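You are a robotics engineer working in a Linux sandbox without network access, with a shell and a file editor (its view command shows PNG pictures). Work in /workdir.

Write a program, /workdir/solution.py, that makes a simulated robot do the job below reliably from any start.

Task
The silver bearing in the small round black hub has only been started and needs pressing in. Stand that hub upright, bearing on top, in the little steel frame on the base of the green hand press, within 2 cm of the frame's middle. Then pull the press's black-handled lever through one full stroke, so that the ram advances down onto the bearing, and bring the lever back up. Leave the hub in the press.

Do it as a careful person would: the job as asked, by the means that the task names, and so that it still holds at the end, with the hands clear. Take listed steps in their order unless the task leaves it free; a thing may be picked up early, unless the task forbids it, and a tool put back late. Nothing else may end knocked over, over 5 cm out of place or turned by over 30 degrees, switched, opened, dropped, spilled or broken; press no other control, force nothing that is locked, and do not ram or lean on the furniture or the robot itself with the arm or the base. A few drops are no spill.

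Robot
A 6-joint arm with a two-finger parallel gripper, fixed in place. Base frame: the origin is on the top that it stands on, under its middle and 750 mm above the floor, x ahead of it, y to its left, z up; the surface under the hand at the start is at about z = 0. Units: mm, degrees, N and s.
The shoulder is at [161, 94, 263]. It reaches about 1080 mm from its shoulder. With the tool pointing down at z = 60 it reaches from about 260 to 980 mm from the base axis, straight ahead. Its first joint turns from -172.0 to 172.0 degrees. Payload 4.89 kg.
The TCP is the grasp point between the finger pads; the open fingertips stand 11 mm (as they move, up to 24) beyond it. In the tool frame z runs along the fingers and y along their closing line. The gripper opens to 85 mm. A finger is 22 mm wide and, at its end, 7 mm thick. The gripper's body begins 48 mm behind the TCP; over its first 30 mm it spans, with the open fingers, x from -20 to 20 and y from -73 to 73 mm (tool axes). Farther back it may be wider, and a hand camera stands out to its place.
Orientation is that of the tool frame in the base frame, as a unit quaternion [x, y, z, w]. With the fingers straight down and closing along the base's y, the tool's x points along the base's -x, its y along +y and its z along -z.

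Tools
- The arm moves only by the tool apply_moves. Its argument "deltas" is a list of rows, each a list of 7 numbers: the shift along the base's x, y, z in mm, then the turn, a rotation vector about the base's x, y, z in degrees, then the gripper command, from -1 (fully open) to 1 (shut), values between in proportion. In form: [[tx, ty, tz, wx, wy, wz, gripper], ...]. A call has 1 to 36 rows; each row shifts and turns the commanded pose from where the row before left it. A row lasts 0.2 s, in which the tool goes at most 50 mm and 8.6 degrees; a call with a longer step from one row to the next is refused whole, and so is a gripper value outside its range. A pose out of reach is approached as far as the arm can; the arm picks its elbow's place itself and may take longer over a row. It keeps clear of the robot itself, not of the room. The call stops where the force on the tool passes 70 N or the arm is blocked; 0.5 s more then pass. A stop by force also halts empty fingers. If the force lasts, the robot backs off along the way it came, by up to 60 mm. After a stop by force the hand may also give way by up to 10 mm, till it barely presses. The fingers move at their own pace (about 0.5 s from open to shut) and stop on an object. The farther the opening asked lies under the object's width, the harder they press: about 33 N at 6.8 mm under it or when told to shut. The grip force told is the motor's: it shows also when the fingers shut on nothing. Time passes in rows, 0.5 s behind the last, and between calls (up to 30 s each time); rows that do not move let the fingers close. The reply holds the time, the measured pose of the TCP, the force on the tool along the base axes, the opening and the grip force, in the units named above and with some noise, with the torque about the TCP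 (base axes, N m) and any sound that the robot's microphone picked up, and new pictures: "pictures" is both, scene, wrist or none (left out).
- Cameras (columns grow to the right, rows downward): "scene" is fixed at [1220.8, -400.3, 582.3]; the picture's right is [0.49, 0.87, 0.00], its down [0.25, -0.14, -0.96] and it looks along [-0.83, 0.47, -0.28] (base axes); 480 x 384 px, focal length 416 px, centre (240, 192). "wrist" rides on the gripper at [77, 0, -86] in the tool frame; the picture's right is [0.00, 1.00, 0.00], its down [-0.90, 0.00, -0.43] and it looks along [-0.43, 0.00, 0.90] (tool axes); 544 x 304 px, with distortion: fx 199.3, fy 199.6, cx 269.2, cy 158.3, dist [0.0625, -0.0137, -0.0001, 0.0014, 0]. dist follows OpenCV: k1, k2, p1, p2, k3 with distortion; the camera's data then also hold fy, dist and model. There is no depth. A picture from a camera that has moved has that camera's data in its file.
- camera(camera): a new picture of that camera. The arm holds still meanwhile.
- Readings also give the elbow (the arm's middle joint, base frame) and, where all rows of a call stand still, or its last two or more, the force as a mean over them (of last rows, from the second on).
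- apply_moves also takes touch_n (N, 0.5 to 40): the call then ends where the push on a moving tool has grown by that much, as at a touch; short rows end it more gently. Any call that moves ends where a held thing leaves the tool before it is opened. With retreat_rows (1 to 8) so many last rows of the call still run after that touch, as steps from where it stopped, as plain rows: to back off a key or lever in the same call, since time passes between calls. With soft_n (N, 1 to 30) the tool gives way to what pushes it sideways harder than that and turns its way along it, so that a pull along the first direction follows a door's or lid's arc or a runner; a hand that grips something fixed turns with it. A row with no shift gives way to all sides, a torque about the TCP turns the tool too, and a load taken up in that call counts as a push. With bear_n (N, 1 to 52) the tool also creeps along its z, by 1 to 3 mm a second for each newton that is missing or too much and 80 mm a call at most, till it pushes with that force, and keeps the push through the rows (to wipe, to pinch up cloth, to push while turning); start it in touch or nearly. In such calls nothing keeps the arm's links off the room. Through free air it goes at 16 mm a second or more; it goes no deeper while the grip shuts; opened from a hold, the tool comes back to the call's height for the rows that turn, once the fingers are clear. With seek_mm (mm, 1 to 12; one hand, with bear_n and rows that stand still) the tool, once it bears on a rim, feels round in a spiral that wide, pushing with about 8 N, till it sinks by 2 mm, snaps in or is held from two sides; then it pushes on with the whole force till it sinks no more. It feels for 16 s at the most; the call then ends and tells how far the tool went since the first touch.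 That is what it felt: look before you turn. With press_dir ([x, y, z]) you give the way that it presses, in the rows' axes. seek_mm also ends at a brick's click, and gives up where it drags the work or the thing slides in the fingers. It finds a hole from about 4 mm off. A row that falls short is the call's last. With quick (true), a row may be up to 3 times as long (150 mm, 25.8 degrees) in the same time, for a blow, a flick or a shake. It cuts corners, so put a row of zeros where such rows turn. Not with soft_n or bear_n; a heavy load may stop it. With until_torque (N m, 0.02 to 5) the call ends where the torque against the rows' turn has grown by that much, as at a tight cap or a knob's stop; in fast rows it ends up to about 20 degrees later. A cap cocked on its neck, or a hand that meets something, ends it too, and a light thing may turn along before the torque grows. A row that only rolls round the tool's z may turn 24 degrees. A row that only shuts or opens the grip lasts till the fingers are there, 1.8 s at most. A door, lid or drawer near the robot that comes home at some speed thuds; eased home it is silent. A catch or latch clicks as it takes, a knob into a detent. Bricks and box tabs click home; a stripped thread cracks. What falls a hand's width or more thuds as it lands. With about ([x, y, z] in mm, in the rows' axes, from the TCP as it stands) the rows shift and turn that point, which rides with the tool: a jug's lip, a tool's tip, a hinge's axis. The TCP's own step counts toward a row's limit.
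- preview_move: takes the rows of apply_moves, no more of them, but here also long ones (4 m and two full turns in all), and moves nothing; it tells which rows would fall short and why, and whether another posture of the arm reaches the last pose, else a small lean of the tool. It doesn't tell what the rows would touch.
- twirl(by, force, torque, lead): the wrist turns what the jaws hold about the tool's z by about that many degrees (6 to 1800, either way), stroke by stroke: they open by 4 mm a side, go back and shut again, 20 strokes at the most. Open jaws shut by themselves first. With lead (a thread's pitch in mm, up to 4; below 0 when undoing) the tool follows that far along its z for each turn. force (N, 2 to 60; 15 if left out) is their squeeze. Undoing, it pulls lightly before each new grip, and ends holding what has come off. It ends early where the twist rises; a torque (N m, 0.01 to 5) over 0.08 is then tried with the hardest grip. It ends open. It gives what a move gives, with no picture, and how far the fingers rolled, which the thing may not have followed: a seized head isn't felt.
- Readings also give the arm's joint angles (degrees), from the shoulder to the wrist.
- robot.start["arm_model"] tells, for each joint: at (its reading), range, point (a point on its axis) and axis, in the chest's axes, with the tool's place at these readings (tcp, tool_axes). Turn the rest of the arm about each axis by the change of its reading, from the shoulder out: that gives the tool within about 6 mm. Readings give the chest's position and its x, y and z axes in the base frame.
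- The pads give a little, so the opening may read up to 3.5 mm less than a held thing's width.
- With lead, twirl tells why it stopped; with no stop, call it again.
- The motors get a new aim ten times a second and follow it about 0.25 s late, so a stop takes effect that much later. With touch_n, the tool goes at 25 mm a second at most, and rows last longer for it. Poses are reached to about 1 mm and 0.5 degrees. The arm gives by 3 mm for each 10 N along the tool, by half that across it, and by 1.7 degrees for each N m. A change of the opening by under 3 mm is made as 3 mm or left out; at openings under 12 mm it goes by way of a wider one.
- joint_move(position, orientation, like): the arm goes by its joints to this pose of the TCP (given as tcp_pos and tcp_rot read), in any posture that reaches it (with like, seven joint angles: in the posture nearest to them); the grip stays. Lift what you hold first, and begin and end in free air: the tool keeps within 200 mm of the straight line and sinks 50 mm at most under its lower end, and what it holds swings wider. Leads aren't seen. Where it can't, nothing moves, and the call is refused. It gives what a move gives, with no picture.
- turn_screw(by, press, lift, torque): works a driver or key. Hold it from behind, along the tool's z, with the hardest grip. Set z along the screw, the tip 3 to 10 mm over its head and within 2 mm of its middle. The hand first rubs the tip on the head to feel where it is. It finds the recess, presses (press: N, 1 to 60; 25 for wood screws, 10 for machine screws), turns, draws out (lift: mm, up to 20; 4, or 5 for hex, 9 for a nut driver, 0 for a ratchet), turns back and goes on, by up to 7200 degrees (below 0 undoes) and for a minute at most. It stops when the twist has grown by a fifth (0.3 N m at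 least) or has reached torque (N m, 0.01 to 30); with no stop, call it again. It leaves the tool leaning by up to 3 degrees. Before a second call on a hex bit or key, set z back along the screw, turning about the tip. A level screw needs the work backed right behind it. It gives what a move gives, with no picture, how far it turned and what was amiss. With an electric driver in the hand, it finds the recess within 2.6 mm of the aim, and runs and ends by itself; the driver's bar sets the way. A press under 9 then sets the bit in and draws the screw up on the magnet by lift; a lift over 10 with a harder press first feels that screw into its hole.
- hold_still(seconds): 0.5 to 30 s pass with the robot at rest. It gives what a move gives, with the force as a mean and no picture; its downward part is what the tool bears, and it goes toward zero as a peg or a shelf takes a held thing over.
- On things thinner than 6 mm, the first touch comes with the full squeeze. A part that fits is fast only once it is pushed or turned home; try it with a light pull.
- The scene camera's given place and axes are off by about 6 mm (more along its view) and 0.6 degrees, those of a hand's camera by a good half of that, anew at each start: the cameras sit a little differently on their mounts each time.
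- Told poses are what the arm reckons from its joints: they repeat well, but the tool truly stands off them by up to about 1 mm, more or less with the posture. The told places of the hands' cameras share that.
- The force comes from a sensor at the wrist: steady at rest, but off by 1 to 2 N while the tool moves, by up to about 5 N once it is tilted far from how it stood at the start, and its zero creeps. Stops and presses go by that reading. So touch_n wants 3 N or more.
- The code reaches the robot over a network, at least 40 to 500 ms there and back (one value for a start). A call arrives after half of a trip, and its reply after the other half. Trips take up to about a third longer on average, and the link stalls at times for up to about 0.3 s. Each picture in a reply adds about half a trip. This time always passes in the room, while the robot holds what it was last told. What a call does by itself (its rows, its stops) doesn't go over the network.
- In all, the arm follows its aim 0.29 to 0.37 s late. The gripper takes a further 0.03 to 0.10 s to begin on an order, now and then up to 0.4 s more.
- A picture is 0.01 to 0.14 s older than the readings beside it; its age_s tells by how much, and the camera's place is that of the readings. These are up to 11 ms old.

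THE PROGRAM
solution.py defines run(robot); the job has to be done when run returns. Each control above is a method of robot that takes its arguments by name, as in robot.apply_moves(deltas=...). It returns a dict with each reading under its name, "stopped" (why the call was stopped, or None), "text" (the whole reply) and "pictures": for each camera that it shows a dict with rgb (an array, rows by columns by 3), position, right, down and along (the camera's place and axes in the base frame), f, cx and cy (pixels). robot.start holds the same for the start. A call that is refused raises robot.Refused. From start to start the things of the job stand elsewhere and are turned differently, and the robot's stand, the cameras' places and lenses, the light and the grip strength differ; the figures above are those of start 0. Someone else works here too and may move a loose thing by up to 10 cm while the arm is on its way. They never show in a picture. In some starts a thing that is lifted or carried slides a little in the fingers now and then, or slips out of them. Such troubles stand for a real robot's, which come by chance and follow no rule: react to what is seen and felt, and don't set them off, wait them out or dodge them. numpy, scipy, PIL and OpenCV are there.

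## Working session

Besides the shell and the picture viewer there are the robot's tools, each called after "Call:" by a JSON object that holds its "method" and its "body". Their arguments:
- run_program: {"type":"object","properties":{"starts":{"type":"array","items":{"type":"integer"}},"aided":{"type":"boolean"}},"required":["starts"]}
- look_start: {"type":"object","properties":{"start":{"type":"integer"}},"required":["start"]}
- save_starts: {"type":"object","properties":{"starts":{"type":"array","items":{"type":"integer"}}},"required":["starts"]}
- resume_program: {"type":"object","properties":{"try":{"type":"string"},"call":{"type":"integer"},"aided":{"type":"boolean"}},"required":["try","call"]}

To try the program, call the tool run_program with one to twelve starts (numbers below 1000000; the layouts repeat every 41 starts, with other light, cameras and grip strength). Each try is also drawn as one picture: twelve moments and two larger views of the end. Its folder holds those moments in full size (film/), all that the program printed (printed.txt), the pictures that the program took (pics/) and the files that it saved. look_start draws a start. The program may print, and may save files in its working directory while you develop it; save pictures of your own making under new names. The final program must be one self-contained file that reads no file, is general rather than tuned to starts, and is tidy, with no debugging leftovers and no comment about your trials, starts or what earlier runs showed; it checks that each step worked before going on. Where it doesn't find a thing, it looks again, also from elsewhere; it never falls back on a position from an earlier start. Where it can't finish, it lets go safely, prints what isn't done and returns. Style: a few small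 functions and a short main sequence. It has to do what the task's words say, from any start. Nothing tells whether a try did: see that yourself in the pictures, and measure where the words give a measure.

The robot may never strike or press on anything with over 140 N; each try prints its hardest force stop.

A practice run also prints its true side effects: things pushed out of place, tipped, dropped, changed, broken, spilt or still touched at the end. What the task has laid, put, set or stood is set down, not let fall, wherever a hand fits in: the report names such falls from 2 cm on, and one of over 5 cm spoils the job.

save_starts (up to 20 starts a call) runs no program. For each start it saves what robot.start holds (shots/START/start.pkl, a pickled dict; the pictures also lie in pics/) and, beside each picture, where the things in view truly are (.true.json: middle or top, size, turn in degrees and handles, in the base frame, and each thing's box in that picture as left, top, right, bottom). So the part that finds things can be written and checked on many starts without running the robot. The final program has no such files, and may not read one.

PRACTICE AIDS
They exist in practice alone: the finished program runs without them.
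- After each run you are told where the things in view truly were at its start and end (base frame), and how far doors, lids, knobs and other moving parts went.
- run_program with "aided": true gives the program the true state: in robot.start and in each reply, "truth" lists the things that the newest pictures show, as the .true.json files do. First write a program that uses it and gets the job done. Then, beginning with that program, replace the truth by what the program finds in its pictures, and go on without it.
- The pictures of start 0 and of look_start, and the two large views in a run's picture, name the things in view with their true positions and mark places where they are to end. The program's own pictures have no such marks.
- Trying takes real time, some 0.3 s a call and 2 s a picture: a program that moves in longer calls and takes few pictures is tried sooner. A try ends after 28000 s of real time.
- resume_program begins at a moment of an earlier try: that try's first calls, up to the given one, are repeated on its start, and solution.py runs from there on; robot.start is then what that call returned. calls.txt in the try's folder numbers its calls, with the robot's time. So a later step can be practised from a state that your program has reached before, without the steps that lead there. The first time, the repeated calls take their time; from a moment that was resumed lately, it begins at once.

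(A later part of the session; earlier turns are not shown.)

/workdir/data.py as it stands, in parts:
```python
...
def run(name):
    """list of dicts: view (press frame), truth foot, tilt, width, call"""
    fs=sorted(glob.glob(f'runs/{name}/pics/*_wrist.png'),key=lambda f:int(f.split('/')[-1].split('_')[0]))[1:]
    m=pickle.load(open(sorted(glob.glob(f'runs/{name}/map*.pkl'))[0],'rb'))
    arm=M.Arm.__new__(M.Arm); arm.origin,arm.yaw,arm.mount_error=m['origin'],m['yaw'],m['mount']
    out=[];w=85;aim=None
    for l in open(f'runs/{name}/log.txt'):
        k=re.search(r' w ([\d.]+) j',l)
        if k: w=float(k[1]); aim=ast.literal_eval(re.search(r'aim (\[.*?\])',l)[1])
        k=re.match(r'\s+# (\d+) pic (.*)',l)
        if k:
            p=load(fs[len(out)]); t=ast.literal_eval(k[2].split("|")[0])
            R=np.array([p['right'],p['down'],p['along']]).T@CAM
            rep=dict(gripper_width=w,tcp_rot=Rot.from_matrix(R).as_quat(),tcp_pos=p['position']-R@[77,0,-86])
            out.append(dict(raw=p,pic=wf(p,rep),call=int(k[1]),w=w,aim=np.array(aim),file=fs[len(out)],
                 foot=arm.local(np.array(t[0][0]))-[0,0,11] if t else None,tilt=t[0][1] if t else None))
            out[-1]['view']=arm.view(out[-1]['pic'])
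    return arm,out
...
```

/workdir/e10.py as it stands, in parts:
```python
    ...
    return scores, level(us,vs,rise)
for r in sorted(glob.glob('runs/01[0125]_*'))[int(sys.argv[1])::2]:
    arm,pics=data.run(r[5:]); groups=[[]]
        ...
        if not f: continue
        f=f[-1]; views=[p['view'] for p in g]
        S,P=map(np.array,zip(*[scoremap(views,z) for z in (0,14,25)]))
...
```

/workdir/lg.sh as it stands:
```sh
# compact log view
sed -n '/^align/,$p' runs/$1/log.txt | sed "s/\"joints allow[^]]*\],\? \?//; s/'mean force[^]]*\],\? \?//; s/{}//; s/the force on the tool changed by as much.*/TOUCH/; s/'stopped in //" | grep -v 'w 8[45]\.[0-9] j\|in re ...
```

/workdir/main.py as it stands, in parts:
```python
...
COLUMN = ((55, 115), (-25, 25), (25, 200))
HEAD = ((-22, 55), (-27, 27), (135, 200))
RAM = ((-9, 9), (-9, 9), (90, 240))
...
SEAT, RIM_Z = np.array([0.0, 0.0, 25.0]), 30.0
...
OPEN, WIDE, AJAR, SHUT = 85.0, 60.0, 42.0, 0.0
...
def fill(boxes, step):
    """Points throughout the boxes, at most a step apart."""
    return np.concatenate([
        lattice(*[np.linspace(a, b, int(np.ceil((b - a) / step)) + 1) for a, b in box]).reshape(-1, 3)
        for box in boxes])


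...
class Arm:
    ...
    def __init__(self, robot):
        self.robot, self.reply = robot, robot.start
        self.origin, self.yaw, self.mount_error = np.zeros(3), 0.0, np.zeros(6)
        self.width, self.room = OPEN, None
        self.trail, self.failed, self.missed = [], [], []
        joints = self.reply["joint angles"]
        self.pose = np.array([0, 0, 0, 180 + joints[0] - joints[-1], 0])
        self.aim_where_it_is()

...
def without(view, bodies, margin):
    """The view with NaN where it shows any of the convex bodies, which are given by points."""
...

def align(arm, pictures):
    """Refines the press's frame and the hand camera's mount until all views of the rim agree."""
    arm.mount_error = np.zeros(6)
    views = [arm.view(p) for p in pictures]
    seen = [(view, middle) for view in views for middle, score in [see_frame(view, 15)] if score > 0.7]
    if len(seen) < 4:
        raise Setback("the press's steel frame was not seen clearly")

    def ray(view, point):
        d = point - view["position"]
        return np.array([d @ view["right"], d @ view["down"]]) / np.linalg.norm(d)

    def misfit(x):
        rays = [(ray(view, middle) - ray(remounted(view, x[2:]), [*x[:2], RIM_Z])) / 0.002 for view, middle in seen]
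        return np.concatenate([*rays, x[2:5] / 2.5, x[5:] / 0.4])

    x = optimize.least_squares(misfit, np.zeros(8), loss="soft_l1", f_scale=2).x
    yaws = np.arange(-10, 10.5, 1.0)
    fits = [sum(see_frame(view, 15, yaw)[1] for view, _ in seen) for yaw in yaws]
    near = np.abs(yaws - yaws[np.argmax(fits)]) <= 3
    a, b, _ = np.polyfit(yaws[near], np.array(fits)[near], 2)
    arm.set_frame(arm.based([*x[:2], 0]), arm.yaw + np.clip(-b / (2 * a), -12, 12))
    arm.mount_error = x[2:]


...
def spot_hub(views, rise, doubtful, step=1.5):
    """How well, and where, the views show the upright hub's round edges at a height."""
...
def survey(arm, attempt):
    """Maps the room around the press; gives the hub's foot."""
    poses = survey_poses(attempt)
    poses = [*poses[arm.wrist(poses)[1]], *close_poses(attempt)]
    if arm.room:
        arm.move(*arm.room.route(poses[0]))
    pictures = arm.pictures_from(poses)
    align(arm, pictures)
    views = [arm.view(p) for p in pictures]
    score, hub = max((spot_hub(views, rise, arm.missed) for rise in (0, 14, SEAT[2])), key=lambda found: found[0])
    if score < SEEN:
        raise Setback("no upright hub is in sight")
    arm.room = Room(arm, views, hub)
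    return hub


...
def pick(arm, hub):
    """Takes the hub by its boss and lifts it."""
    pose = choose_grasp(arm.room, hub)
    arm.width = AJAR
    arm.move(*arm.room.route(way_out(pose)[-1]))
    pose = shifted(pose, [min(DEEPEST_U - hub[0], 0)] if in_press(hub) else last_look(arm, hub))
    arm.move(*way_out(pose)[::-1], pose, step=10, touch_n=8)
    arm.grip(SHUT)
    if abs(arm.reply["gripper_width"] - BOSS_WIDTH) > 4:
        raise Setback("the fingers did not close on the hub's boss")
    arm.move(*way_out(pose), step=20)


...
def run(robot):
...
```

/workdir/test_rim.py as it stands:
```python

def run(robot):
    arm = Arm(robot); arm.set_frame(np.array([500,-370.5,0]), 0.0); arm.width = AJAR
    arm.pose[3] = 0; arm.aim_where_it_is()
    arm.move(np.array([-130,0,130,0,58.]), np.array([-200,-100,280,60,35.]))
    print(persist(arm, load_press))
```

Call:
{"method": "resume_program", "body": {"try": "015_start16", "call": 110, "aided": true}}

```text
start 16: the program ran to its end; ended at 380 s after 414 calls; force stops 0; side effects: none; picture: runs/017_start16/film.png
truly, at the start (base frame, mm): red-dot spindle hub middle [311.0, -330.0, 11.0], turned -90.0 degrees; press anvil top [500.0, -370.0, 25.0], turned -90.0 degrees; press lever middle [567.0, -410.0, 326.0], turned to -0.0 degrees (shut 0.0, open 110.0); press ram middle [500.0, -370.0, 165.0], slid to 0.0 (shut 0.0, open 50.0)
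truly, at the end (base frame, mm): red-dot spindle hub middle [507.0, -370.0, 40.0], turned -105.0 degrees; press anvil top [500.0, -370.0, 25.0], turned -90.0 degrees; press lever middle [567.0, -410.0, 326.0], turned to -0.0 degrees (shut 0.0, open 110.0); press ram middle [500.0, -370.0, 165.0], slid to 0.0 (shut 0.0, open 50.0); white spacer middle [377.0, -336.0, 18.0], turned -90.0 degrees; white spacer middle [356.0, -359.0, 18.0], turned -90.0 degrees; white spacer middle [368.0, -401.0, 18.0], turned -90.0 degrees; white spacer middle [352.0, -298.0, 18.0], turned -90.0 degrees; red-dot hub bearing middle [504.0, -370.0, 53.0], slid to 0.0 (shut 0.0, open 7.0); white spacer middle [366.0, -272.0, 18.0], turned -90.0 degrees; white spacer middle [347.0, -438.0, 18.0], turned -90.0 degrees; lid middle [434.0, -485.0, 41.0], turned -90.0 degrees; parts tub middle [434.0, -485.0, 21.0], turned -90.0 degrees; lamp head middle [315.0, -165.0, 28.0], turned -87.0 degrees; colour dial middle [455.0, -140.0, 64.0], turned to 0.0 degrees (shut 0.0, open 200.0); lamp head middle [225.0, -155.0, 28.0], turned -84.0 degrees
truly, parts that move: press lever turns from 0 (shut) to 110 (open) degrees: -0 at the start, -0 to -0 on the way, -0 at the end; press ram slides from 0 (shut) to 50 (open) mm: 0 at the start, 0 to 0 on the way, 0 at the end; motor clamp pads slides from 0 (shut) to 4 (open) mm: -0 at the start, -0 to -0 on the way, -0 at the end; motor clamp turns from 0 (shut) to 95 (open) degrees: 95 at the start, 95 to 95 on the way, 95 at the end; red-dot hub bearing slides from 0 (shut) to 7 (open) mm: 0 at the start, 0 to 0 on the way, 0 at the end; curing box drawer slides from 0 (shut) to 170 (open) mm: 0 at the start, 0 to 0 on the way, 0 at the end; curing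 box start button slides from 0 (shut) to 4 (open) mm: -0 at the start, -0 to -0 on the way, -0 at the end; colour dial turns from 0 (shut) to 200 (open) degrees: 0 at the start, 0 to 0 on the way, 0 at the end
Setback: the press's steel frame was not seen clearly.
Setback: the press's steel frame was not seen clearly.
Setback: the press's steel frame was not seen clearly.
Setback: the press's steel frame was not seen clearly.
Setback: the press's steel frame was not seen clearly.
Setback: the press's steel frame was not seen clearly.
Setback: the press's steel frame was not seen clearly.
False
```

```bash
cd /workdir && bash lg.sh 017_start16 all 150 | head -50
```

```text
align SETBACK the press's steel frame was not seen clearly
survey SETBACK the press's steel frame was not seen clearly
align SETBACK the press's steel frame was not seen clearly
survey SETBACK the press's steel frame was not seen clearly
align SETBACK the press's steel frame was not seen clearly
survey SETBACK the press's steel frame was not seen clearly
align SETBACK the press's steel frame was not seen clearly
survey SETBACK the press's steel frame was not seen clearly
align SETBACK the press's steel frame was not seen clearly
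survey SETBACK the press's steel frame was not seen clearly
align SETBACK the press's steel frame was not seen clearly
survey SETBACK the press's steel frame was not seen clearly
align SETBACK the press's steel frame was not seen clearly
survey SETBACK the press's steel frame was not seen clearly
```

```bash
cd /workdir && python3 - <<'E'
s=open('main.py').read()
def rep(a,b):
    global s
    assert s.count(a)==1,(s.count(a),a)
    s=s.replace(a,b)
rep('''    align(arm, pictures)
    views''','''    if not arm.aligned:
        align(arm, pictures)
    views''')
rep('''all views of the rim agree."""
    arm.mount_error = np.zeros(6)
''','''all views of the empty rim agree."""
''')
rep("    arm.mount_error = x[2:]","    arm.mount_error, arm.aligned = x[2:], True")
rep("self.width, self.room = OPEN, None","self.width, self.aligned, self.room = OPEN, False, None")
open('main.py','w').write(s)
E
sed -i 's/arm.width = AJAR/arm.width = AJAR; arm.aligned = True; arm.mount_error = np.array([-0.3,1.5,1.7,0.2,-0.1,0.2])/' test_rim.py
cat main.py test_rim.py wrap.py > solution.py
sed -i "s/^sed -n '\/^align\/,\$p'/sed -n '\/^align\\\\|^spot_hub\/,\$p'/" lg.sh; head -c 120 lg.sh
```

```text
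# compact log view
sed -n '/^align\|^spot_hub/,$p' runs/$1/log.txt | sed "s/\"joints allow[^]]*\],\? \?//; s/'mean force
```

Call:
{"method": "resume_program", "body": {"try": "015_start16", "call": 110, "aided": true}}

```text
start 16: the program ran to its end; ended at 222 s after 98 calls; force stops 0; side effects: none; picture: runs/018_start16/film.png
truly, at the start (base frame, mm): red-dot spindle hub middle [311.0, -330.0, 11.0], turned -90.0 degrees; press anvil top [500.0, -370.0, 25.0], turned -90.0 degrees; press lever middle [567.0, -410.0, 326.0], turned to -0.0 degrees (shut 0.0, open 110.0); press ram middle [500.0, -370.0, 165.0], slid to 0.0 (shut 0.0, open 50.0)
truly, at the end (base frame, mm): red-dot spindle hub middle [500.0, -370.0, 36.0], turned -105.0 degrees; press anvil top [500.0, -370.0, 25.0], turned -90.0 degrees; press lever middle [567.0, -410.0, 326.0], turned to -0.0 degrees (shut 0.0, open 110.0); lid middle [434.0, -485.0, 41.0], turned -90.0 degrees; parts tub middle [434.0, -485.0, 21.0], turned -90.0 degrees; white spacer middle [347.0, -438.0, 18.0], turned -90.0 degrees; press ram middle [500.0, -370.0, 165.0], slid to 0.0 (shut 0.0, open 50.0); white spacer middle [368.0, -401.0, 18.0], turned -90.0 degrees; red-dot hub bearing middle [500.0, -370.0, 50.0], slid to 0.0 (shut 0.0, open 7.0); white spacer middle [356.0, -359.0, 18.0], turned -90.0 degrees; white spacer middle [377.0, -336.0, 18.0], turned -90.0 degrees; alcohol pad middle [276.0, -600.0, 7.0], turned -90.0 degrees; white spacer middle [352.0, -298.0, 18.0], turned -90.0 degrees; white spacer middle [366.0, -272.0, 18.0], turned -90.0 degrees; curing box drawer middle [538.0, -720.0, 34.0], slid to 0.0 (shut 0.0, open 170.0); insulating tape middle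 [720.0, -400.0, 10.0], turned -90.0 degrees
truly, parts that move: press lever turns from 0 (shut) to 110 (open) degrees: -0 at the start, -0 to -0 on the way, -0 at the end; press ram slides from 0 (shut) to 50 (open) mm: 0 at the start, 0 to 0 on the way, 0 at the end; red-dot hub bearing slides from 0 (shut) to 7 (open) mm: 0 at the start, 0 to 0 on the way, 0 at the end; curing box drawer slides from 0 (shut) to 170 (open) mm: 0 at the start, 0 to 0 on the way, 0 at the end; colour dial turns from 0 (shut) to 200 (open) degrees: 0 at the start, 0 to 0 on the way, 0 at the end
True
```

```bash
cd /workdir && grep ^spot_hub runs/018_start16/log.txt | head -6; bash lg.sh 018_start16 all 150 | head -50
```

```text
spot_hub [-156.0, -69.0, 0.0] 0.32 (0.9s)
spot_hub [-292.5, -232.5, 14.0] 0.35 (0.8s)
spot_hub [4.5, 0.0, 25.0] 0.51 (0.8s)
fit_hub 2 near [4.5,0,25] -> [8.8,-0.1,30.1] tilt 12.0 worth 0.87   # 64 T tilt 12)] | [7,0.5,29]
fit_hub 2 near [4.5,0,25] -> [9.5,-0.5,25] tilt 0.0 worth 0.56
inspect (array([ 8.80749691,-0.13245403,30.12930276]),False_,False_)
best [-0.5,-0.1,61.1,0,58] gap 0.4 31
   # 67 160.6 9 at [-70.9,-0.7,82] aim [-90.6,-116.6,135.7,55,50] g 0.2 F [-0.8,3.9,-0.3] w 42.0  
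   # 68 165.2 11 at [-2.3,-0.5,60.9] aim [-70.5,-0.1,82,0,58] g 0.0 F [-1.1,3.1,-0.5] w 42.0  
   # 69 167.0 1 at [-2.3,-0.6,60.9] aim [-2.3,-0.1,61.1,0,58] g 37.6 F [-1,3.7,-0.6] w 30.0  
   # 70 168.9 6 at [-72.1,-0.9,81.8] aim [-2.3,-0.1,61.1,0,58] g 37.7 F [-0.1,3.7,-0.7] w 30.0  
best [-9.3,0,56,0,58] gap 9.2 31
   # 73 170.3 2 at [-79.5,-0.8,81.4] aim [-72.3,-0.1,82,0,58] g 37.8 F [-0.2,3.3,-1.2] w 30.0  
   # 74 173.8 7 at [-9.6,-0.5,81.4] aim [-79.3,0,82,0,58] g 38.0 F [-0.4,4.3,-1.2] w 30.0  
   # 75 174.9 2 at [-9.6,-0.5,81.5] aim [-9.3,0,82,0,58] g 37.4 F [-0.4,4.3,-1.1] w 30.0  
   # 76 178.2 16 at [-9.3,-0.8,60.8] aim [-9.3,0,82,0,58] g 37.6 F [-0.3,3.8,0] w 30.0  {row 13': "TOUCH
lower 4.783327864915599
   # 77 180.1 6 at [-6.5,-0.4,82.5] aim [-9.3,0,60.7,0,58] g 37.8 F [-0.2,3.9,-0.8] w 30.0  
   # 78 183.3 16 at [-6.4,-0.3,60.7] aim [-6.3,0,82,0,58] g 38.1 F [-0.7,3.2,0.8] w 30.0  {row 13': "TOUCH
lower 4.683327864915604
   # 79 185.5 7 at [-12.6,-0.1,82] aim [-6.3,0,60.7,0,58] g 38.1 F [-0.1,4.1,-1.3] w 30.0  
   # 80 188.7 16 at [-12,-0.8,60.7] aim [-12.3,0,82,0,58] g 38.1 F [-0.7,4.2,0.9] w 30.0  {row 13': "TOUCH
lower 4.683327864915604
   # 81 190.7 6 at [-9.3,2.4,81.9] aim [-12.3,0,60.7,0,58] g 37.5 F [-0.9,3.8,-0.5] w 30.0  
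   # 82 194.0 16 at [-8.9,2.4,60.8] aim [-9.3,3,82,0,58] g 38.2 F [-0.2,4,0.7] w 30.0  {row 14': "TOUCH
lower 4.783327864915599
   # 83 196.1 7 at [-8.9,-3.7,81.8] aim [-9.3,3,60.7,0,58] g 37.0 F [-0.9,4.2,-2.1] w 30.0  
   # 84 199.0 16 at [-8.8,-3.7,64.9] aim [-9.3,-3,82,0,58] g 37.4 F [-0.1,3.8,0.7] w 30.0  {row 12': "TOUCH
lower 8.883327864915607
   # 85 200.9 6 at [-3.1,-0.6,81.6] aim [-9.3,-3,65.1,0,58] g 37.6 F [-0.9,4.2,-1] w 30.0  
   # 86 204.2 16 at [-3.2,-0.4,60.9] aim [-3.3,0,82,0,58] g 37.5 F [-0.3,3.4,0.8] w 30.0  {row 13': "TOUCH
lower 4.8833278649156
   # 87 206.5 8 at [-15.2,-0.5,82] aim [-3.3,0,60.7,0,58] g 37.7 F [-0.8,3.9,-1.1] w 30.0  
   # 88 209.1 16 at [-15.3,-0.5,67.7] aim [-15.3,0,82,0,58] g 37.7 F [-0.3,3.3,-0.2] w 30.0  {row 10': "TOUCH
lower 11.683327864915604
   # 89 210.9 5 at [-8.2,-0.1,82] aim [-15.3,0,67.5,0,58] g 37.8 F [-0.8,4,-1.3] w 30.0  
   # 90 214.1 16 at [-7.8,-0.1,60.6] aim [-8.1,0.6,82,0,58] g 38.1 F [-0.8,4.3,0.4] w 30.0  {row 14': "TOUCH
lower 4.583327864915603
   # 91 215.3 1 at [-7.8,-0.1,60.5] aim [-8.1,0.6,60.7,0,58] g 0.1 F [-0.8,4.7,-0.6] w 41.5  
   # 92 217.4 7 at [-78.4,0.3,82.5] aim [-8.1,0.6,60.7,0,58] g 0.0 F [-0.4,4,-0.8] w 41.5  
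put_in_press [0,0,25]
fit_hub 2 near [0,0,25] -> [0.2,-0.2,25] tilt 0.0 worth 0.86   # 98 T tilt 0)] | [0,0.5,25]
fit_hub 2 near [0,0,25] -> [0.6,0.3,31] tilt 1.1 worth 0.64
inspect (array([ 0.25,-0.25,25.  ]),True_,False_)
```

```bash
cd /workdir && python3 - <<'E'
s=open('e10.py').read()
s=s.replace("sorted(glob.glob('runs/01[0125]_*'))","['runs/'+n for n in '018_start16 010_start22 011_start8 012_start11 016_start29 011_start12 015_start9 016_start28'.split()]")
s=s.replace("views=[p['view'] for p in g]","views=[without(p['view'],[fill([b],20) for b in (HEAD,RAM,COLUMN)],1) for p in g]")
open('e11.py','w').write(s)
E
(python3 -W ignore e11.py 0 > /tmp/o0 & python3 -W ignore e11.py 1 > /tmp/o1; wait); cat /tmp/o0 /tmp/o1 | sort | tr -s ' '; ls runs/018_start16/pics | head -4
```

```text
010_start22 [49 72 0] 0.92/0.94 [-103 -67 0] 0.36/0.37 
011_start12 [-81 3 0] 0.90/0.84 [-153 -69 0] 0.55/0.48 
012_start11 [ 6 78 0] 0.82/0.80 [-187 211 0] 0.34/0.34 
012_start11 [-124 21 0] 0.78/0.72 [-192 283 0] 0.39/0.40 
012_start11 [-24 75 0] 0.74/0.73 [-294 -166 0] 0.31/0.31 
016_start28 [-171 16 0] 0.89/0.85 [-292 -231 14] 0.36/0.32 
016_start28 [-186 85 0] 0.77/0.78 [-124 -30 0] 0.32/0.34 
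135_wrist.json
135_wrist.png
138_wrist.json
138_wrist.pngTraceback (most recent call last):
  File "/workdir/e11.py", line 15, in <module>
    arm,pics=data.run(r[5:]); groups=[[]]
             ~~~~~~~~^^^^^^^
  File "/workdir/data.py", line 17, in run
    p=load(fs[len(out)]); t=ast.literal_eval(k[2].split("|")[0])
           ~~^^^^^^^^^^
IndexError: list index out of range
```

```bash
cd /workdir && python3 - <<'E'
s=open('data.py').read()
s=s.replace("[0]))[1:]","[0]));fs=[f for f in fs if '/000_' not in f]")
open('data.py','w').write(s)
E
python3 -W ignore e11.py 0 | tr -s ' '
```

```text
011_start8 [-21 87 0] 0.71/0.73 [-132 -31 0] 0.42/0.42 
016_start29 [-58 72 0] 0.86/0.89 [-295 -165 0] 0.32/0.30 
015_start9 [-183 39 0] 0.79/0.81 [-145 -69 0] 0.41/0.39 
015_start9 [-169 138 0] 0.79/0.84 [-145 -69 0] 0.42/0.40 
```

```bash
cd /workdir && python3 - <<'E'
s=open('main.py').read()
a='''    score, hub = max((spot_hub(views, rise, arm.missed) for rise in (0, 14, SEAT[2])), key=lambda found: found[0])
'''
assert a in s
s=s.replace(a,'''    clear = [without(view, [fill([box], 20) for box in (COLUMN, HEAD, RAM)], 1) for view in views]
    score, hub = max((spot_hub(clear, rise, arm.missed) for rise in (0, 14, SEAT[2])), key=lambda found: found[0])
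''')
open('main.py','w').write(s)
E
python3 -W ignore - <<'E'
from main import *
import data
arm,pics=data.run('018_start16')
print(len(pics))
views=[without(p['view'],[fill([b],20) for b in (HEAD,RAM,COLUMN)],1) for p in pics[:18]]
print(spot_hub(views,25,[]),spot_hub(views,29,[]))
E
cat main.py wrap.py > solution.py; cp main.py main_v4.py
```

```text
23
(np.float64(0.621561880138348), array([ 4.5,  0. , 25. ])) (np.float64(0.6860568536977041), array([ 3.,  0., 29.]))
```

Call:
{"method": "run_program", "body": {"starts": [1230,1231,1233,1235,1237,1238,1239,1241,1242,1244,1252,1265], "aided": true}}

```text
start 1230: the program ran to its end; ended at 155 s after 136 calls; force stops 0; side effects: none; picture: runs/019_start1230/film.png
truly, at the start (base frame, mm): red-dot spindle hub middle [465.0, -24.0, 11.0], turned -136.0 degrees; press anvil top [615.0, 92.0, 25.0], turned -45.0 degrees; press lever middle [691.0, 111.0, 326.0], turned to -0.0 degrees (shut 0.0, open 110.0); press ram middle [615.0, 92.0, 165.0], slid to 0.0 (shut 0.0, open 50.0)
truly, at the end (base frame, mm): red-dot spindle hub middle [615.0, 92.0, 36.0], turned -131.0 degrees; press anvil top [615.0, 92.0, 25.0], turned -45.0 degrees; press lever middle [691.0, 111.0, 326.0], turned to -0.0 degrees (shut 0.0, open 110.0); lid middle [687.0, -30.0, 41.0], turned -45.0 degrees; white spacer middle [593.0, -58.0, 18.0], turned -45.0 degrees; parts tub middle [687.0, -30.0, 21.0], turned -45.0 degrees; white spacer middle [581.0, -17.0, 18.0], turned -45.0 degrees; press ram middle [615.0, 92.0, 165.0], slid to 0.0 (shut 0.0, open 50.0); white spacer middle [543.0, 4.0, 18.0], turned -45.0 degrees; red-dot hub bearing middle [615.0, 92.0, 43.0], slid to 6.6 (shut 0.0, open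 7.0); white spacer middle [542.0, 35.0, 18.0], turned -45.0 degrees; white spacer middle [497.0, 45.0, 18.0], turned -45.0 degrees; white spacer middle [489.0, 73.0, 18.0], turned -45.0 degrees; curing box drawer middle [890.0, -129.0, 34.0], slid to -0.0 (shut 0.0, open 170.0); insulating tape middle [792.0, 226.0, 10.0], turned -45.0 degrees; lamp head middle [339.0, 106.0, 28.0], turned -42.0 degrees
truly, parts that move: press lever turns from 0 (shut) to 110 (open) degrees: -0 at the start, -0 to 99.7 on the way, -0 at the end; press ram slides from 0 (shut) to 50 (open) mm: 0 at the start, 0 to 43.5 on the way, 0 at the end; red-dot hub bearing slides from 0 (shut) to 7 (open) mm: 0 at the start, 0 to 6.6 on the way, 6.6 at the end; curing box drawer slides from 0 (shut) to 170 (open) mm: -0 at the start, -0 to -0 on the way, -0 at the end; colour dial turns from 0 (shut) to 200 (open) degrees: 0 at the start, 0 to 0 on the way, 0 at the end
Done: the hub stands in the press, its bearing is pressed in and the lever is up.

start 1231: the program ran to its end; ended at 138 s after 121 calls; force stops 0; side effects: none; picture: runs/019_start1231/film.png
truly, at the start (base frame, mm): red-dot spindle hub middle [338.0, -399.0, 11.0], turned 83.0 degrees; press anvil top [500.0, -370.0, 25.0], turned -90.0 degrees; press lever middle [567.0, -410.0, 326.0], turned to -0.0 degrees (shut 0.0, open 110.0)
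truly, at the end (base frame, mm): red-dot spindle hub middle [498.0, -371.0, 36.0], turned 83.0 degrees; press anvil top [500.0, -370.0, 25.0], turned -90.0 degrees; press lever middle [567.0, -410.0, 326.0], turned to -0.0 degrees (shut 0.0, open 110.0); lid middle [486.0, -485.0, 41.0], turned -90.0 degrees; white spacer middle [399.0, -438.0, 18.0], turned -90.0 degrees; parts tub middle [486.0, -485.0, 21.0], turned -90.0 degrees; white spacer middle [420.0, -401.0, 18.0], turned -90.0 degrees; press ram middle [500.0, -370.0, 165.0], slid to 0.0 (shut 0.0, open 50.0); red-dot hub bearing middle [498.0, -371.0, 43.0], slid to 6.6 (shut 0.0, open 7.0); white spacer middle [408.0, -359.0, 18.0], turned -90.0 degrees; white spacer middle [429.0, -336.0, 18.0], turned -90.0 degrees; alcohol pad middle [276.0, -600.0, 7.0], turned -90.0 degrees; white spacer middle [404.0, -298.0, 18.0], turned -90.0 degrees; board brush middle [210.0, -570.0, 17.0], turned -90.0 degrees; white spacer middle [418.0, -272.0, 18.0], turned -90.0 degrees; curing box drawer middle [538.0, -720.0, 34.0], slid to 0.0 (shut 0.0, open 170.0)
truly, parts that move: press lever turns from 0 (shut) to 110 (open) degrees: -0 at the start, -0 to 99.7 on the way, -0 at the end; press ram slides from 0 (shut) to 50 (open) mm: 0 at the start, 0 to 43.5 on the way, 0 at the end; red-dot hub bearing slides from 0 (shut) to 7 (open) mm: 0 at the start, 0 to 6.6 on the way, 6.6 at the end; curing box drawer slides from 0 (shut) to 170 (open) mm: 0 at the start, 0 to 0 on the way, 0 at the end; curing box start button slides from 0 (shut) to 4 (open) mm: -0 at the start, -0 to -0 on the way, -0 at the end; colour dial turns from 0 (shut) to 200 (open) degrees: 0 at the start, 0 to 0 on the way, 0 at the end
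Done: the hub stands in the press, its bearing is pressed in and the lever is up.

start 1233: the program ran to its end; ended at 168 s after 136 calls; force stops 0; side effects: none; picture: runs/019_start1233/film.png
truly, at the start (base frame, mm): red-dot spindle hub middle [310.0, -410.0, 11.0], turned -90.0 degrees; press anvil top [500.0, -370.0, 25.0], turned -90.0 degrees; press lever middle [567.0, -410.0, 326.0], turned to -0.0 degrees (shut 0.0, open 110.0); motor clamp pads middle [602.0, 110.0, 168.0], slid to -0.0 (shut 0.0, open 4.0); motor clamp middle [617.0, 110.0, 163.0], turned to 95.0 degrees (shut 0.0, open 95.0)
truly, at the end (base frame, mm): red-dot spindle hub middle [502.0, -371.0, 36.0], turned -95.0 degrees; press anvil top [500.0, -370.0, 25.0], turned -90.0 degrees; press lever middle [567.0, -410.0, 326.0], turned to -0.0 degrees (shut 0.0, open 110.0); lid middle [465.0, -500.0, 41.0], turned -90.0 degrees; white spacer middle [378.0, -453.0, 18.0], turned -90.0 degrees; parts tub middle [465.0, -500.0, 21.0], turned -90.0 degrees; white spacer middle [399.0, -416.0, 18.0], turned -90.0 degrees; press ram middle [500.0, -370.0, 165.0], slid to 0.0 (shut 0.0, open 50.0); white spacer middle [387.0, -374.0, 18.0], turned -90.0 degrees; red-dot hub bearing middle [502.0, -371.0, 43.0], slid to 6.6 (shut 0.0, open 7.0); white spacer middle [408.0, -351.0, 18.0], turned -90.0 degrees; white spacer middle [383.0, -313.0, 18.0], turned -90.0 degrees; alcohol pad middle [276.0, -600.0, 7.0], turned -90.0 degrees; white spacer middle [397.0, -287.0, 18.0], turned -90.0 degrees; curing box drawer middle [538.0, -720.0, 34.0], slid to 0.0 (shut 0.0, open 170.0); insulating tape middle [720.0, -400.0, 10.0], turned -90.0 degrees
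truly, parts that move: press lever turns from 0 (shut) to 110 (open) degrees: -0 at the start, -0 to 99.7 on the way, -0 at the end; motor clamp pads slides from 0 (shut) to 4 (open) mm: -0 at the start, -0 to -0 on the way, -0 at the end; motor clamp turns from 0 (shut) to 95 (open) degrees: 95 at the start, 95 to 95 on the way, 95 at the end; press ram slides from 0 (shut) to 50 (open) mm: 0 at the start, 0 to 43.5 on the way, 0 at the end; red-dot hub bearing slides from 0 (shut) to 7 (open) mm: 0 at the start, 0 to 6.6 on the way, 6.6 at the end; curing box drawer slides from 0 (shut) to 170 (open) mm: 0 at the start, 0 to 0 on the way, 0 at the end; curing box start button slides from 0 (shut) to 4 (open) mm: -0 at the start, -0 to -0 on the way, -0 at the end; colour dial turns from 0 (shut) to 200 (open) degrees: 0 at the start, 0 to 0 on the way, 0 at the end
Done: the hub stands in the press, its bearing is pressed in and the lever is up.

start 1235: the program ran to its end; ended at 164 s after 117 calls; force stops 0; side effects: none; picture: runs/019_start1235/film.png
truly, at the start (base frame, mm): red-dot spindle hub middle [393.0, -272.0, 11.0], turned 43.0 degrees; press anvil top [686.0, -49.0, 25.0], turned -45.0 degrees; press lever middle [762.0, -30.0, 326.0], turned to -0.0 degrees (shut 0.0, open 110.0); motor clamp pads middle [418.0, 362.0, 168.0], slid to -0.0 (shut 0.0, open 4.0); motor clamp middle [429.0, 373.0, 163.0], turned to 95.0 degrees (shut 0.0, open 95.0); press ram middle [686.0, -49.0, 165.0], slid to 0.0 (shut 0.0, open 50.0)
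truly, at the end (base frame, mm): red-dot spindle hub middle [685.0, -50.0, 36.0], turned 48.0 degrees; press anvil top [686.0, -49.0, 25.0], turned -45.0 degrees; press lever middle [762.0, -30.0, 326.0], turned to -0.0 degrees (shut 0.0, open 110.0); lid middle [759.0, -139.0, 41.0], turned -45.0 degrees; white spacer middle [664.0, -167.0, 18.0], turned -45.0 degrees; parts tub middle [759.0, -139.0, 21.0], turned -45.0 degrees; white spacer middle [653.0, -126.0, 18.0], turned -45.0 degrees; press ram middle [686.0, -49.0, 165.0], slid to 0.0 (shut 0.0, open 50.0); red-dot hub bearing middle [685.0, -50.0, 43.0], slid to 6.6 (shut 0.0, open 7.0); white spacer middle [615.0, -105.0, 18.0], turned -45.0 degrees; white spacer middle [613.0, -74.0, 18.0], turned -45.0 degrees; white spacer middle [569.0, -65.0, 18.0], turned -45.0 degrees; board brush middle [622.0, -396.0, 17.0], turned -45.0 degrees; white spacer middle [560.0, -37.0, 18.0], turned -45.0 degrees; curing box drawer middle [961.0, -270.0, 34.0], slid to 0.0 (shut 0.0, open 170.0); insulating tape middle [863.0, 85.0, 10.0], turned -45.0 degrees
truly, parts that move: press lever turns from 0 (shut) to 110 (open) degrees: -0 at the start, -0 to 99.7 on the way, -0 at the end; motor clamp pads slides from 0 (shut) to 4 (open) mm: -0 at the start, -0 to -0 on the way, -0 at the end; motor clamp turns from 0 (shut) to 95 (open) degrees: 95 at the start, 95 to 95 on the way, 95 at the end; press ram slides from 0 (shut) to 50 (open) mm: 0 at the start, 0 to 43.5 on the way, 0 at the end; curing box drawer slides from 0 (shut) to 170 (open) mm: 0 at the start, 0 to 0 on the way, 0 at the end; colour dial turns from 0 (shut) to 200 (open) degrees: 0 at the start, 0 to 0 on the way, 0 at the end; red-dot hub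 bearing slides from 0 (shut) to 7 (open) mm: 0 at the start, 0 to 6.6 on the way, 6.6 at the end; curing box start button slides from 0 (shut) to 4 (open) mm: -0 at the start, -0 to -0 on the way, -0 at the end
Setback: the press's steel frame is not in sight.
Done: the hub stands in the press, its bearing is pressed in and the lever is up.

start 1237: the program ran to its end; ended at 151 s after 136 calls; force stops 0; side effects: none; picture: runs/019_start1237/film.png
truly, at the start (base frame, mm): red-dot spindle hub middle [310.0, -258.0, 11.0], turned -174.0 degrees; press anvil top [500.0, -370.0, 25.0], turned -90.0 degrees; press lever middle [567.0, -410.0, 326.0], turned to -0.0 degrees (shut 0.0, open 110.0); press ram middle [500.0, -370.0, 165.0], slid to 0.0 (shut 0.0, open 50.0)
truly, at the end (base frame, mm): red-dot spindle hub middle [498.0, -370.0, 36.0], turned 101.0 degrees; press anvil top [500.0, -370.0, 25.0], turned -90.0 degrees; press lever middle [567.0, -410.0, 326.0], turned to -0.0 degrees (shut 0.0, open 110.0); lid middle [440.0, -485.0, 41.0], turned -90.0 degrees; white spacer middle [353.0, -438.0, 18.0], turned -90.0 degrees; press ram middle [500.0, -370.0, 165.0], slid to 0.0 (shut 0.0, open 50.0); white spacer middle [374.0, -401.0, 18.0], turned -90.0 degrees; red-dot hub bearing middle [498.0, -370.0, 43.0], slid to 6.6 (shut 0.0, open 7.0); white spacer middle [362.0, -359.0, 18.0], turned -90.0 degrees; white spacer middle [383.0, -336.0, 18.0], turned -90.0 degrees; white spacer middle [358.0, -298.0, 18.0], turned -90.0 degrees; white spacer middle [372.0, -272.0, 18.0], turned -90.0 degrees; curing box drawer middle [538.0, -720.0, 34.0], slid to 0.0 (shut 0.0, open 170.0); insulating tape middle [720.0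, -400.0, 10.0], turned -90.0 degrees; lamp head middle [315.0, -165.0, 28.0], turned -87.0 degrees; colour dial middle [455.0, -140.0, 64.0], turned to 0.0 degrees (shut 0.0, open 200.0)
truly, parts that move: press lever turns from 0 (shut) to 110 (open) degrees: -0 at the start, -0 to 99.7 on the way, -0 at the end; press ram slides from 0 (shut) to 50 (open) mm: 0 at the start, 0 to 43.5 on the way, 0 at the end; curing box drawer slides from 0 (shut) to 170 (open) mm: 0 at the start, 0 to 0 on the way, 0 at the end; curing box start button slides from 0 (shut) to 4 (open) mm: -0 at the start, -0 to -0 on the way, -0 at the end; red-dot hub bearing slides from 0 (shut) to 7 (open) mm: 0 at the start, 0 to 6.6 on the way, 6.6 at the end; colour dial turns from 0 (shut) to 200 (open) degrees: 0 at the start, 0 to 0 on the way, 0 at the end
Done: the hub stands in the press, its bearing is pressed in and the lever is up.

start 1238: the program ran to its end; ended at 160 s after 136 calls; force stops 0; side effects: none; picture: runs/019_start1238/film.png
truly, at the start (base frame, mm): red-dot spindle hub middle [539.0, 139.0, 11.0], turned -130.0 degrees; press anvil top [615.0, 92.0, 25.0], turned -45.0 degrees; press lever middle [691.0, 112.0, 326.0], turned to -0.0 degrees (shut 0.0, open 110.0)
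truly, at the end (base frame, mm): red-dot spindle hub middle [615.0, 93.0, 36.0], turned 164.0 degrees; press anvil top [615.0, 92.0, 25.0], turned -45.0 degrees; press lever middle [691.0, 112.0, 326.0], turned to -0.0 degrees (shut 0.0, open 110.0); lid middle [651.0, -34.0, 41.0], turned -45.0 degrees; white spacer middle [557.0, -63.0, 18.0], turned -45.0 degrees; press ram middle [615.0, 92.0, 165.0], slid to 0.0 (shut 0.0, open 50.0); white spacer middle [545.0, -22.0, 18.0], turned -45.0 degrees; red-dot hub bearing middle [615.0, 93.0, 43.0], slid to 6.6 (shut 0.0, open 7.0); white spacer middle [507.0, -1.0, 18.0], turned -45.0 degrees; white spacer middle [506.0, 31.0, 18.0], turned -45.0 degrees; white spacer middle [461.0, 40.0, 18.0], turned -45.0 degrees; white spacer middle [453.0, 68.0, 18.0], turned -45.0 degrees; curing box drawer middle [890.0, -128.0, 34.0], slid to 0.0 (shut 0.0, open 170.0); insulating tape middle [792.0, 227.0, 10.0], turned -45.0 degrees; lamp head middle [339.0, 106.0, 28.0], turned -42.0 degrees; colour dial middle [421.0, 223.0, 64.0], turned to 0.0 degrees (shut 0.0, open 200.0)
truly, parts that move: press lever turns from 0 (shut) to 110 (open) degrees: -0 at the start, -0 to 99.8 on the way, -0 at the end; press ram slides from 0 (shut) to 50 (open) mm: 0 at the start, 0 to 43.5 on the way, 0 at the end; curing box drawer slides from 0 (shut) to 170 (open) mm: 0 at the start, 0 to 0 on the way, 0 at the end; curing box start button slides from 0 (shut) to 4 (open) mm: -0 at the start, -0 to -0 on the way, -0 at the end; red-dot hub bearing slides from 0 (shut) to 7 (open) mm: 0 at the start, 0 to 6.6 on the way, 6.6 at the end; colour dial turns from 0 (shut) to 200 (open) degrees: 0 at the start, 0 to 0 on the way, 0 at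 the end
Done: the hub stands in the press, its bearing is pressed in and the lever is up.

start 1239: the program ran to its end; ended at 155 s after 136 calls; force stops 0; side effects: none; picture: runs/019_start1239/film.png
truly, at the start (base frame, mm): red-dot spindle hub middle [319.0, -330.0, 11.0], turned -90.0 degrees; press anvil top [500.0, -370.0, 25.0], turned -90.0 degrees; press lever middle [567.0, -410.0, 326.0], turned to -0.0 degrees (shut 0.0, open 110.0); press ram middle [500.0, -370.0, 165.0], slid to 0.0 (shut 0.0, open 50.0)
truly, at the end (base frame, mm): red-dot spindle hub middle [502.0, -369.0, 36.0], turned -165.0 degrees; press anvil top [500.0, -370.0, 25.0], turned -90.0 degrees; press lever middle [567.0, -410.0, 326.0], turned to -0.0 degrees (shut 0.0, open 110.0); lid middle [444.0, -485.0, 41.0], turned -90.0 degrees; parts tub middle [444.0, -485.0, 21.0], turned -90.0 degrees; white spacer middle [357.0, -438.0, 18.0], turned -90.0 degrees; press ram middle [500.0, -370.0, 165.0], slid to 0.0 (shut 0.0, open 50.0); white spacer middle [378.0, -401.0, 18.0], turned -90.0 degrees; red-dot hub bearing middle [502.0, -369.0, 43.0], slid to 6.6 (shut 0.0, open 7.0); white spacer middle [366.0, -359.0, 18.0], turned -90.0 degrees; white spacer middle [387.0, -336.0, 18.0], turned -90.0 degrees; white spacer middle [362.0, -298.0, 18.0], turned -90.0 degrees; board brush middle [210.0, -570.0, 17.0], turned -90.0 degrees; white spacer middle [376.0, -272.0, 18.0], turned -90.0 degrees; curing box drawer middle [538.0, -720.0, 34.0], slid to 0.0 (shut 0.0, open 170.0); sponge middle [205.0, -695.0, 15.0]
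truly, parts that move: press lever turns from 0 (shut) to 110 (open) degrees: -0 at the start, -0 to 99.8 on the way, -0 at the end; press ram slides from 0 (shut) to 50 (open) mm: 0 at the start, 0 to 43.5 on the way, 0 at the end; curing box drawer slides from 0 (shut) to 170 (open) mm: 0 at the start, 0 to 0 on the way, 0 at the end; red-dot hub bearing slides from 0 (shut) to 7 (open) mm: 0 at the start, 0 to 6.6 on the way, 6.6 at the end; curing box start button slides from 0 (shut) to 4 (open) mm: -0 at the start, -0 to -0 on the way, -0 at the end; colour dial turns from 0 (shut) to 200 (open) degrees: 0 at the start, 0 to 0 on the way, 0 at the end
Done: the hub stands in the press, its bearing is pressed in and the lever is up.

start 1241: the program ran to its end; ended at 182 s after 136 calls; force stops 0; side effects: none; picture: runs/019_start1241/film.png
truly, at the start (base frame, mm): red-dot spindle hub middle [545.0, 128.0, 11.0], turned 142.0 degrees; press anvil top [615.0, 92.0, 25.0], turned -45.0 degrees; press lever middle [691.0, 112.0, 326.0], turned to -0.0 degrees (shut 0.0, open 110.0); press ram middle [615.0, 92.0, 165.0], slid to 0.0 (shut 0.0, open 50.0)
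truly, at the end (base frame, mm): red-dot spindle hub middle [614.0, 91.0, 36.0], turned 162.0 degrees; press anvil top [615.0, 92.0, 25.0], turned -45.0 degrees; press lever middle [691.0, 112.0, 326.0], turned to -0.0 degrees (shut 0.0, open 110.0); lid middle [686.0, 0.0, 41.0], turned -45.0 degrees; white spacer middle [591.0, -28.0, 18.0], turned -45.0 degrees; parts tub middle [686.0, 0.0, 21.0], turned -45.0 degrees; white spacer middle [580.0, 13.0, 18.0], turned -45.0 degrees; press ram middle [615.0, 92.0, 165.0], slid to 0.0 (shut 0.0, open 50.0); red-dot hub bearing middle [614.0, 91.0, 43.0], slid to 6.6 (shut 0.0, open 7.0); white spacer middle [542.0, 34.0, 18.0], turned -45.0 degrees; white spacer middle [540.0, 65.0, 18.0], turned -45.0 degrees; white spacer middle [496.0, 74.0, 18.0], turned -45.0 degrees; white spacer middle [487.0, 103.0, 18.0], turned -45.0 degrees; curing box drawer middle [890.0, -128.0, 34.0], slid to 0.0 (shut 0.0, open 170.0); insulating tape middle [792.0, 227.0, 10.0], turned -45.0 degrees; lamp head middle [339.0, 106.0, 28.0], turned -42.0 degrees
truly, parts that move: press lever turns from 0 (shut) to 110 (open) degrees: -0 at the start, -0 to 99.8 on the way, -0 at the end; press ram slides from 0 (shut) to 50 (open) mm: 0 at the start, 0 to 43.5 on the way, 0 at the end; curing box drawer slides from 0 (shut) to 170 (open) mm: 0 at the start, 0 to 0 on the way, 0 at the end; red-dot hub bearing slides from 0 (shut) to 7 (open) mm: 0 at the start, 0 to 6.6 on the way, 6.6 at the end; colour dial turns from 0 (shut) to 200 (open) degrees: 0 at the start, 0 to 0 on the way, 0 at the end
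Done: the hub stands in the press, its bearing is pressed in and the lever is up.

start 1242: the program ran to its end; ended at 155 s after 137 calls; force stops 0; side effects: none; picture: runs/019_start1242/film.png
truly, at the start (base frame, mm): red-dot spindle hub middle [418.0, -366.0, 11.0], turned -83.0 degrees; press anvil top [500.0, -370.0, 25.0], turned -90.0 degrees; press lever middle [567.0, -410.0, 326.0], turned to -0.0 degrees (shut 0.0, open 110.0)
truly, at the end (base frame, mm): red-dot spindle hub middle [498.0, -370.0, 36.0], turned -68.0 degrees; press anvil top [500.0, -370.0, 25.0], turned -90.0 degrees; press lever middle [567.0, -410.0, 326.0], turned to -0.0 degrees (shut 0.0, open 110.0); lid middle [434.0, -485.0, 41.0], turned -90.0 degrees; parts tub middle [434.0, -485.0, 21.0], turned -90.0 degrees; white spacer middle [347.0, -438.0, 18.0], turned -90.0 degrees; press ram middle [500.0, -370.0, 165.0], slid to 0.0 (shut 0.0, open 50.0); white spacer middle [368.0, -401.0, 18.0], turned -90.0 degrees; red-dot hub bearing middle [498.0, -370.0, 43.0], slid to 6.6 (shut 0.0, open 7.0); white spacer middle [356.0, -359.0, 18.0], turned -90.0 degrees; white spacer middle [377.0, -336.0, 18.0], turned -90.0 degrees; alcohol pad middle [276.0, -600.0, 7.0], turned -90.0 degrees; white spacer middle [352.0, -298.0, 18.0], turned -90.0 degrees; board brush middle [210.0, -570.0, 17.0], turned -90.0 degrees; white spacer middle [366.0, -272.0, 18.0], turned -90.0 degrees; curing box drawer middle [538.0, -720.0, 34.0], slid to 0.0 (shut 0.0, open 170.0)
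truly, parts that move: press lever turns from 0 (shut) to 110 (open) degrees: -0 at the start, -0 to 99.8 on the way, -0 at the end; press ram slides from 0 (shut) to 50 (open) mm: 0 at the start, 0 to 43.6 on the way, 0 at the end; red-dot hub bearing slides from 0 (shut) to 7 (open) mm: 0 at the start, 0 to 6.6 on the way, 6.6 at the end; curing box drawer slides from 0 (shut) to 170 (open) mm: 0 at the start, 0 to 0 on the way, 0 at the end; colour dial turns from 0 (shut) to 200 (open) degrees: 0 at the start, 0 to 0 on the way, 0 at the end
Done: the hub stands in the press, its bearing is pressed in and the lever is up.

start 1244: the program ran to its end; ended at 153 s after 137 calls; force stops 0; side effects: none; picture: runs/019_start1244/film.png
truly, at the start (base frame, mm): red-dot spindle hub middle [470.0, -26.0, 11.0], turned 53.0 degrees; press anvil top [615.0, 92.0, 25.0], turned -45.0 degrees; press lever middle [691.0, 111.0, 326.0], turned to -0.0 degrees (shut 0.0, open 110.0); motor clamp pads middle [348.0, 503.0, 168.0], slid to -0.0 (shut 0.0, open 4.0); motor clamp middle [359.0, 514.0, 163.0], turned to 95.0 degrees (shut 0.0, open 95.0); motor clamp catch middle [254.0, 410.0, 107.0], slid to -0.0 (shut 0.0, open 9.0)
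truly, at the end (base frame, mm): red-dot spindle hub middle [614.0, 91.0, 36.0], turned 58.0 degrees; press anvil top [615.0, 92.0, 25.0], turned -45.0 degrees; press lever middle [691.0, 111.0, 326.0], turned to -0.0 degrees (shut 0.0, open 110.0); lid middle [656.0, -30.0, 41.0], turned -45.0 degrees; parts tub middle [656.0, -30.0, 21.0], turned -45.0 degrees; white spacer middle [561.0, -58.0, 18.0], turned -45.0 degrees; press ram middle [615.0, 92.0, 165.0], slid to 0.0 (shut 0.0, open 50.0); white spacer middle [550.0, -17.0, 18.0], turned -45.0 degrees; red-dot hub bearing middle [614.0, 91.0, 43.0], slid to 6.6 (shut 0.0, open 7.0); white spacer middle [512.0, 4.0, 18.0], turned -45.0 degrees; white spacer middle [511.0, 35.0, 18.0], turned -45.0 degrees; alcohol pad middle [619.0, -229.0, 7.0], turned -45.0 degrees; white spacer middle [466.0, 45.0, 18.0], turned -45.0 degrees; board brush middle [552.0, -255.0, 17.0], turned -45.0 degrees; white spacer middle [457.0, 73.0, 18.0], turned -45.0 degrees; curing box drawer middle [890.0, -129.0, 34.0], slid to 0.0 (shut 0.0, open 170.0)
truly, parts that move: press lever turns from 0 (shut) to 110 (open) degrees: -0 at the start, -0 to 99.7 on the way, -0 at the end; motor clamp pads slides from 0 (shut) to 4 (open) mm: -0 at the start, -0 to -0 on the way, -0 at the end; motor clamp turns from 0 (shut) to 95 (open) degrees: 95 at the start, 95 to 95 on the way, 95 at the end; motor clamp catch slides from 0 (shut) to 9 (open) mm: -0 at the start, -0 to -0 on the way, -0 at the end; press ram slides from 0 (shut) to 50 (open) mm: 0 at the start, 0 to 43.5 on the way, 0 at the end; red-dot hub bearing slides from 0 (shut) to 7 (open) mm: 0 at the start, 0 to 6.6 on the way, 6.6 at the end; curing box drawer slides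 from 0 (shut) to 170 (open) mm: 0 at the start, 0 to 0 on the way, 0 at the end; curing box start button slides from 0 (shut) to 4 (open) mm: -0 at the start, -0 to -0 on the way, -0 at the end
Done: the hub stands in the press, its bearing is pressed in and the lever is up.

start 1252: the program ran to its end; ended at 212 s after 201 calls; force stops 0; side effects: none; picture: runs/019_start1252/film.png
truly, at the start (base frame, mm): red-dot spindle hub middle [549.0, -297.0, 11.0], turned -6.0 degrees; press anvil top [500.0, -370.0, 25.0], turned -90.0 degrees; press lever middle [567.0, -410.0, 326.0], turned to -0.0 degrees (shut 0.0, open 110.0); press ram middle [500.0, -370.0, 165.0], slid to 0.0 (shut 0.0, open 50.0)
truly, at the end (base frame, mm): red-dot spindle hub middle [499.0, -370.0, 36.0], turned -38.0 degrees; press anvil top [500.0, -370.0, 25.0], turned -90.0 degrees; press lever middle [567.0, -410.0, 326.0], turned to -0.0 degrees (shut 0.0, open 110.0); lid middle [486.0, -485.0, 41.0], turned -90.0 degrees; white spacer middle [399.0, -438.0, 18.0], turned -90.0 degrees; parts tub middle [486.0, -485.0, 21.0], turned -90.0 degrees; white spacer middle [420.0, -401.0, 18.0], turned -90.0 degrees; press ram middle [500.0, -370.0, 165.0], slid to 0.0 (shut 0.0, open 50.0); red-dot hub bearing middle [499.0, -370.0, 43.0], slid to 6.6 (shut 0.0, open 7.0); white spacer middle [408.0, -359.0, 18.0], turned -90.0 degrees; white spacer middle [429.0, -336.0, 18.0], turned -90.0 degrees; white spacer middle [404.0, -298.0, 18.0], turned -90.0 degrees; white spacer middle [418.0, -272.0, 18.0], turned -90.0 degrees; curing box drawer middle [538.0, -720.0, 34.0], slid to 0.0 (shut 0.0, open 170.0); insulating tape middle [720.0, -400.0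, 10.0], turned -90.0 degrees; lamp head middle [315.0, -165.0, 28.0], turned -87.0 degrees
truly, parts that move: press lever turns from 0 (shut) to 110 (open) degrees: -0 at the start, -0 to 99.7 on the way, -0 at the end; press ram slides from 0 (shut) to 50 (open) mm: 0 at the start, 0 to 43.5 on the way, 0 at the end; curing box drawer slides from 0 (shut) to 170 (open) mm: 0 at the start, 0 to 0 on the way, 0 at the end; curing box start button slides from 0 (shut) to 4 (open) mm: -0 at the start, -0 to -0 on the way, -0 at the end; red-dot hub bearing slides from 0 (shut) to 7 (open) mm: 0 at the start, 0 to 6.6 on the way, 6.6 at the end; colour dial turns from 0 (shut) to 200 (open) degrees: 0 at the start, 0 to 0 on the way, 0 at the end
Setback: the hand did not get through.
Done: the hub stands in the press, its bearing is pressed in and the lever is up.

start 1265: the program ran to its end; ended at 318 s after 217 calls; force stops 0; side effects: none; picture: runs/019_start1265/film.png
truly, at the start (base frame, mm): red-dot spindle hub middle [313.0, -330.0, 11.0], turned -90.0 degrees; press anvil top [500.0, -370.0, 25.0], turned -90.0 degrees; press lever middle [567.0, -410.0, 326.0], turned to -0.0 degrees (shut 0.0, open 110.0)
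truly, at the end (base frame, mm): red-dot spindle hub middle [501.0, -370.0, 36.0], turned -122.0 degrees; press anvil top [500.0, -370.0, 25.0], turned -90.0 degrees; press lever middle [567.0, -410.0, 326.0], turned to -0.0 degrees (shut 0.0, open 110.0); lid middle [438.0, -485.0, 41.0], turned -90.0 degrees; parts tub middle [438.0, -485.0, 21.0], turned -90.0 degrees; white spacer middle [351.0, -438.0, 18.0], turned -90.0 degrees; press ram middle [500.0, -370.0, 165.0], slid to 0.0 (shut 0.0, open 50.0); white spacer middle [372.0, -401.0, 18.0], turned -90.0 degrees; red-dot hub bearing middle [501.0, -370.0, 43.0], slid to 6.6 (shut 0.0, open 7.0); white spacer middle [360.0, -359.0, 18.0], turned -90.0 degrees; white spacer middle [381.0, -336.0, 18.0], turned -90.0 degrees; white spacer middle [356.0, -298.0, 18.0], turned -90.0 degrees; white spacer middle [370.0, -272.0, 18.0], turned -90.0 degrees; curing box drawer middle [538.0, -720.0, 34.0], slid to 0.0 (shut 0.0, open 170.0); insulating tape middle [720.0, -400.0, 10.0], turned -90.0 degrees; lamp head middle [315.0, -165.0, 28.0], turned -87.0 degrees
truly, parts that move: press lever turns from 0 (shut) to 110 (open) degrees: -0 at the start, -0 to 99.8 on the way, -0 at the end; press ram slides from 0 (shut) to 50 (open) mm: 0 at the start, 0 to 43.5 on the way, 0 at the end; red-dot hub bearing slides from 0 (shut) to 7 (open) mm: 0 at the start, 0 to 6.6 on the way, 6.6 at the end; curing box drawer slides from 0 (shut) to 170 (open) mm: 0 at the start, 0 to 0 on the way, 0 at the end; colour dial turns from 0 (shut) to 200 (open) degrees: 0 at the start, 0 to 0 on the way, 0 at the end
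Setback: the hub is not where it was seen.
Done: the hub stands in the press, its bearing is pressed in and the lever is up.
```

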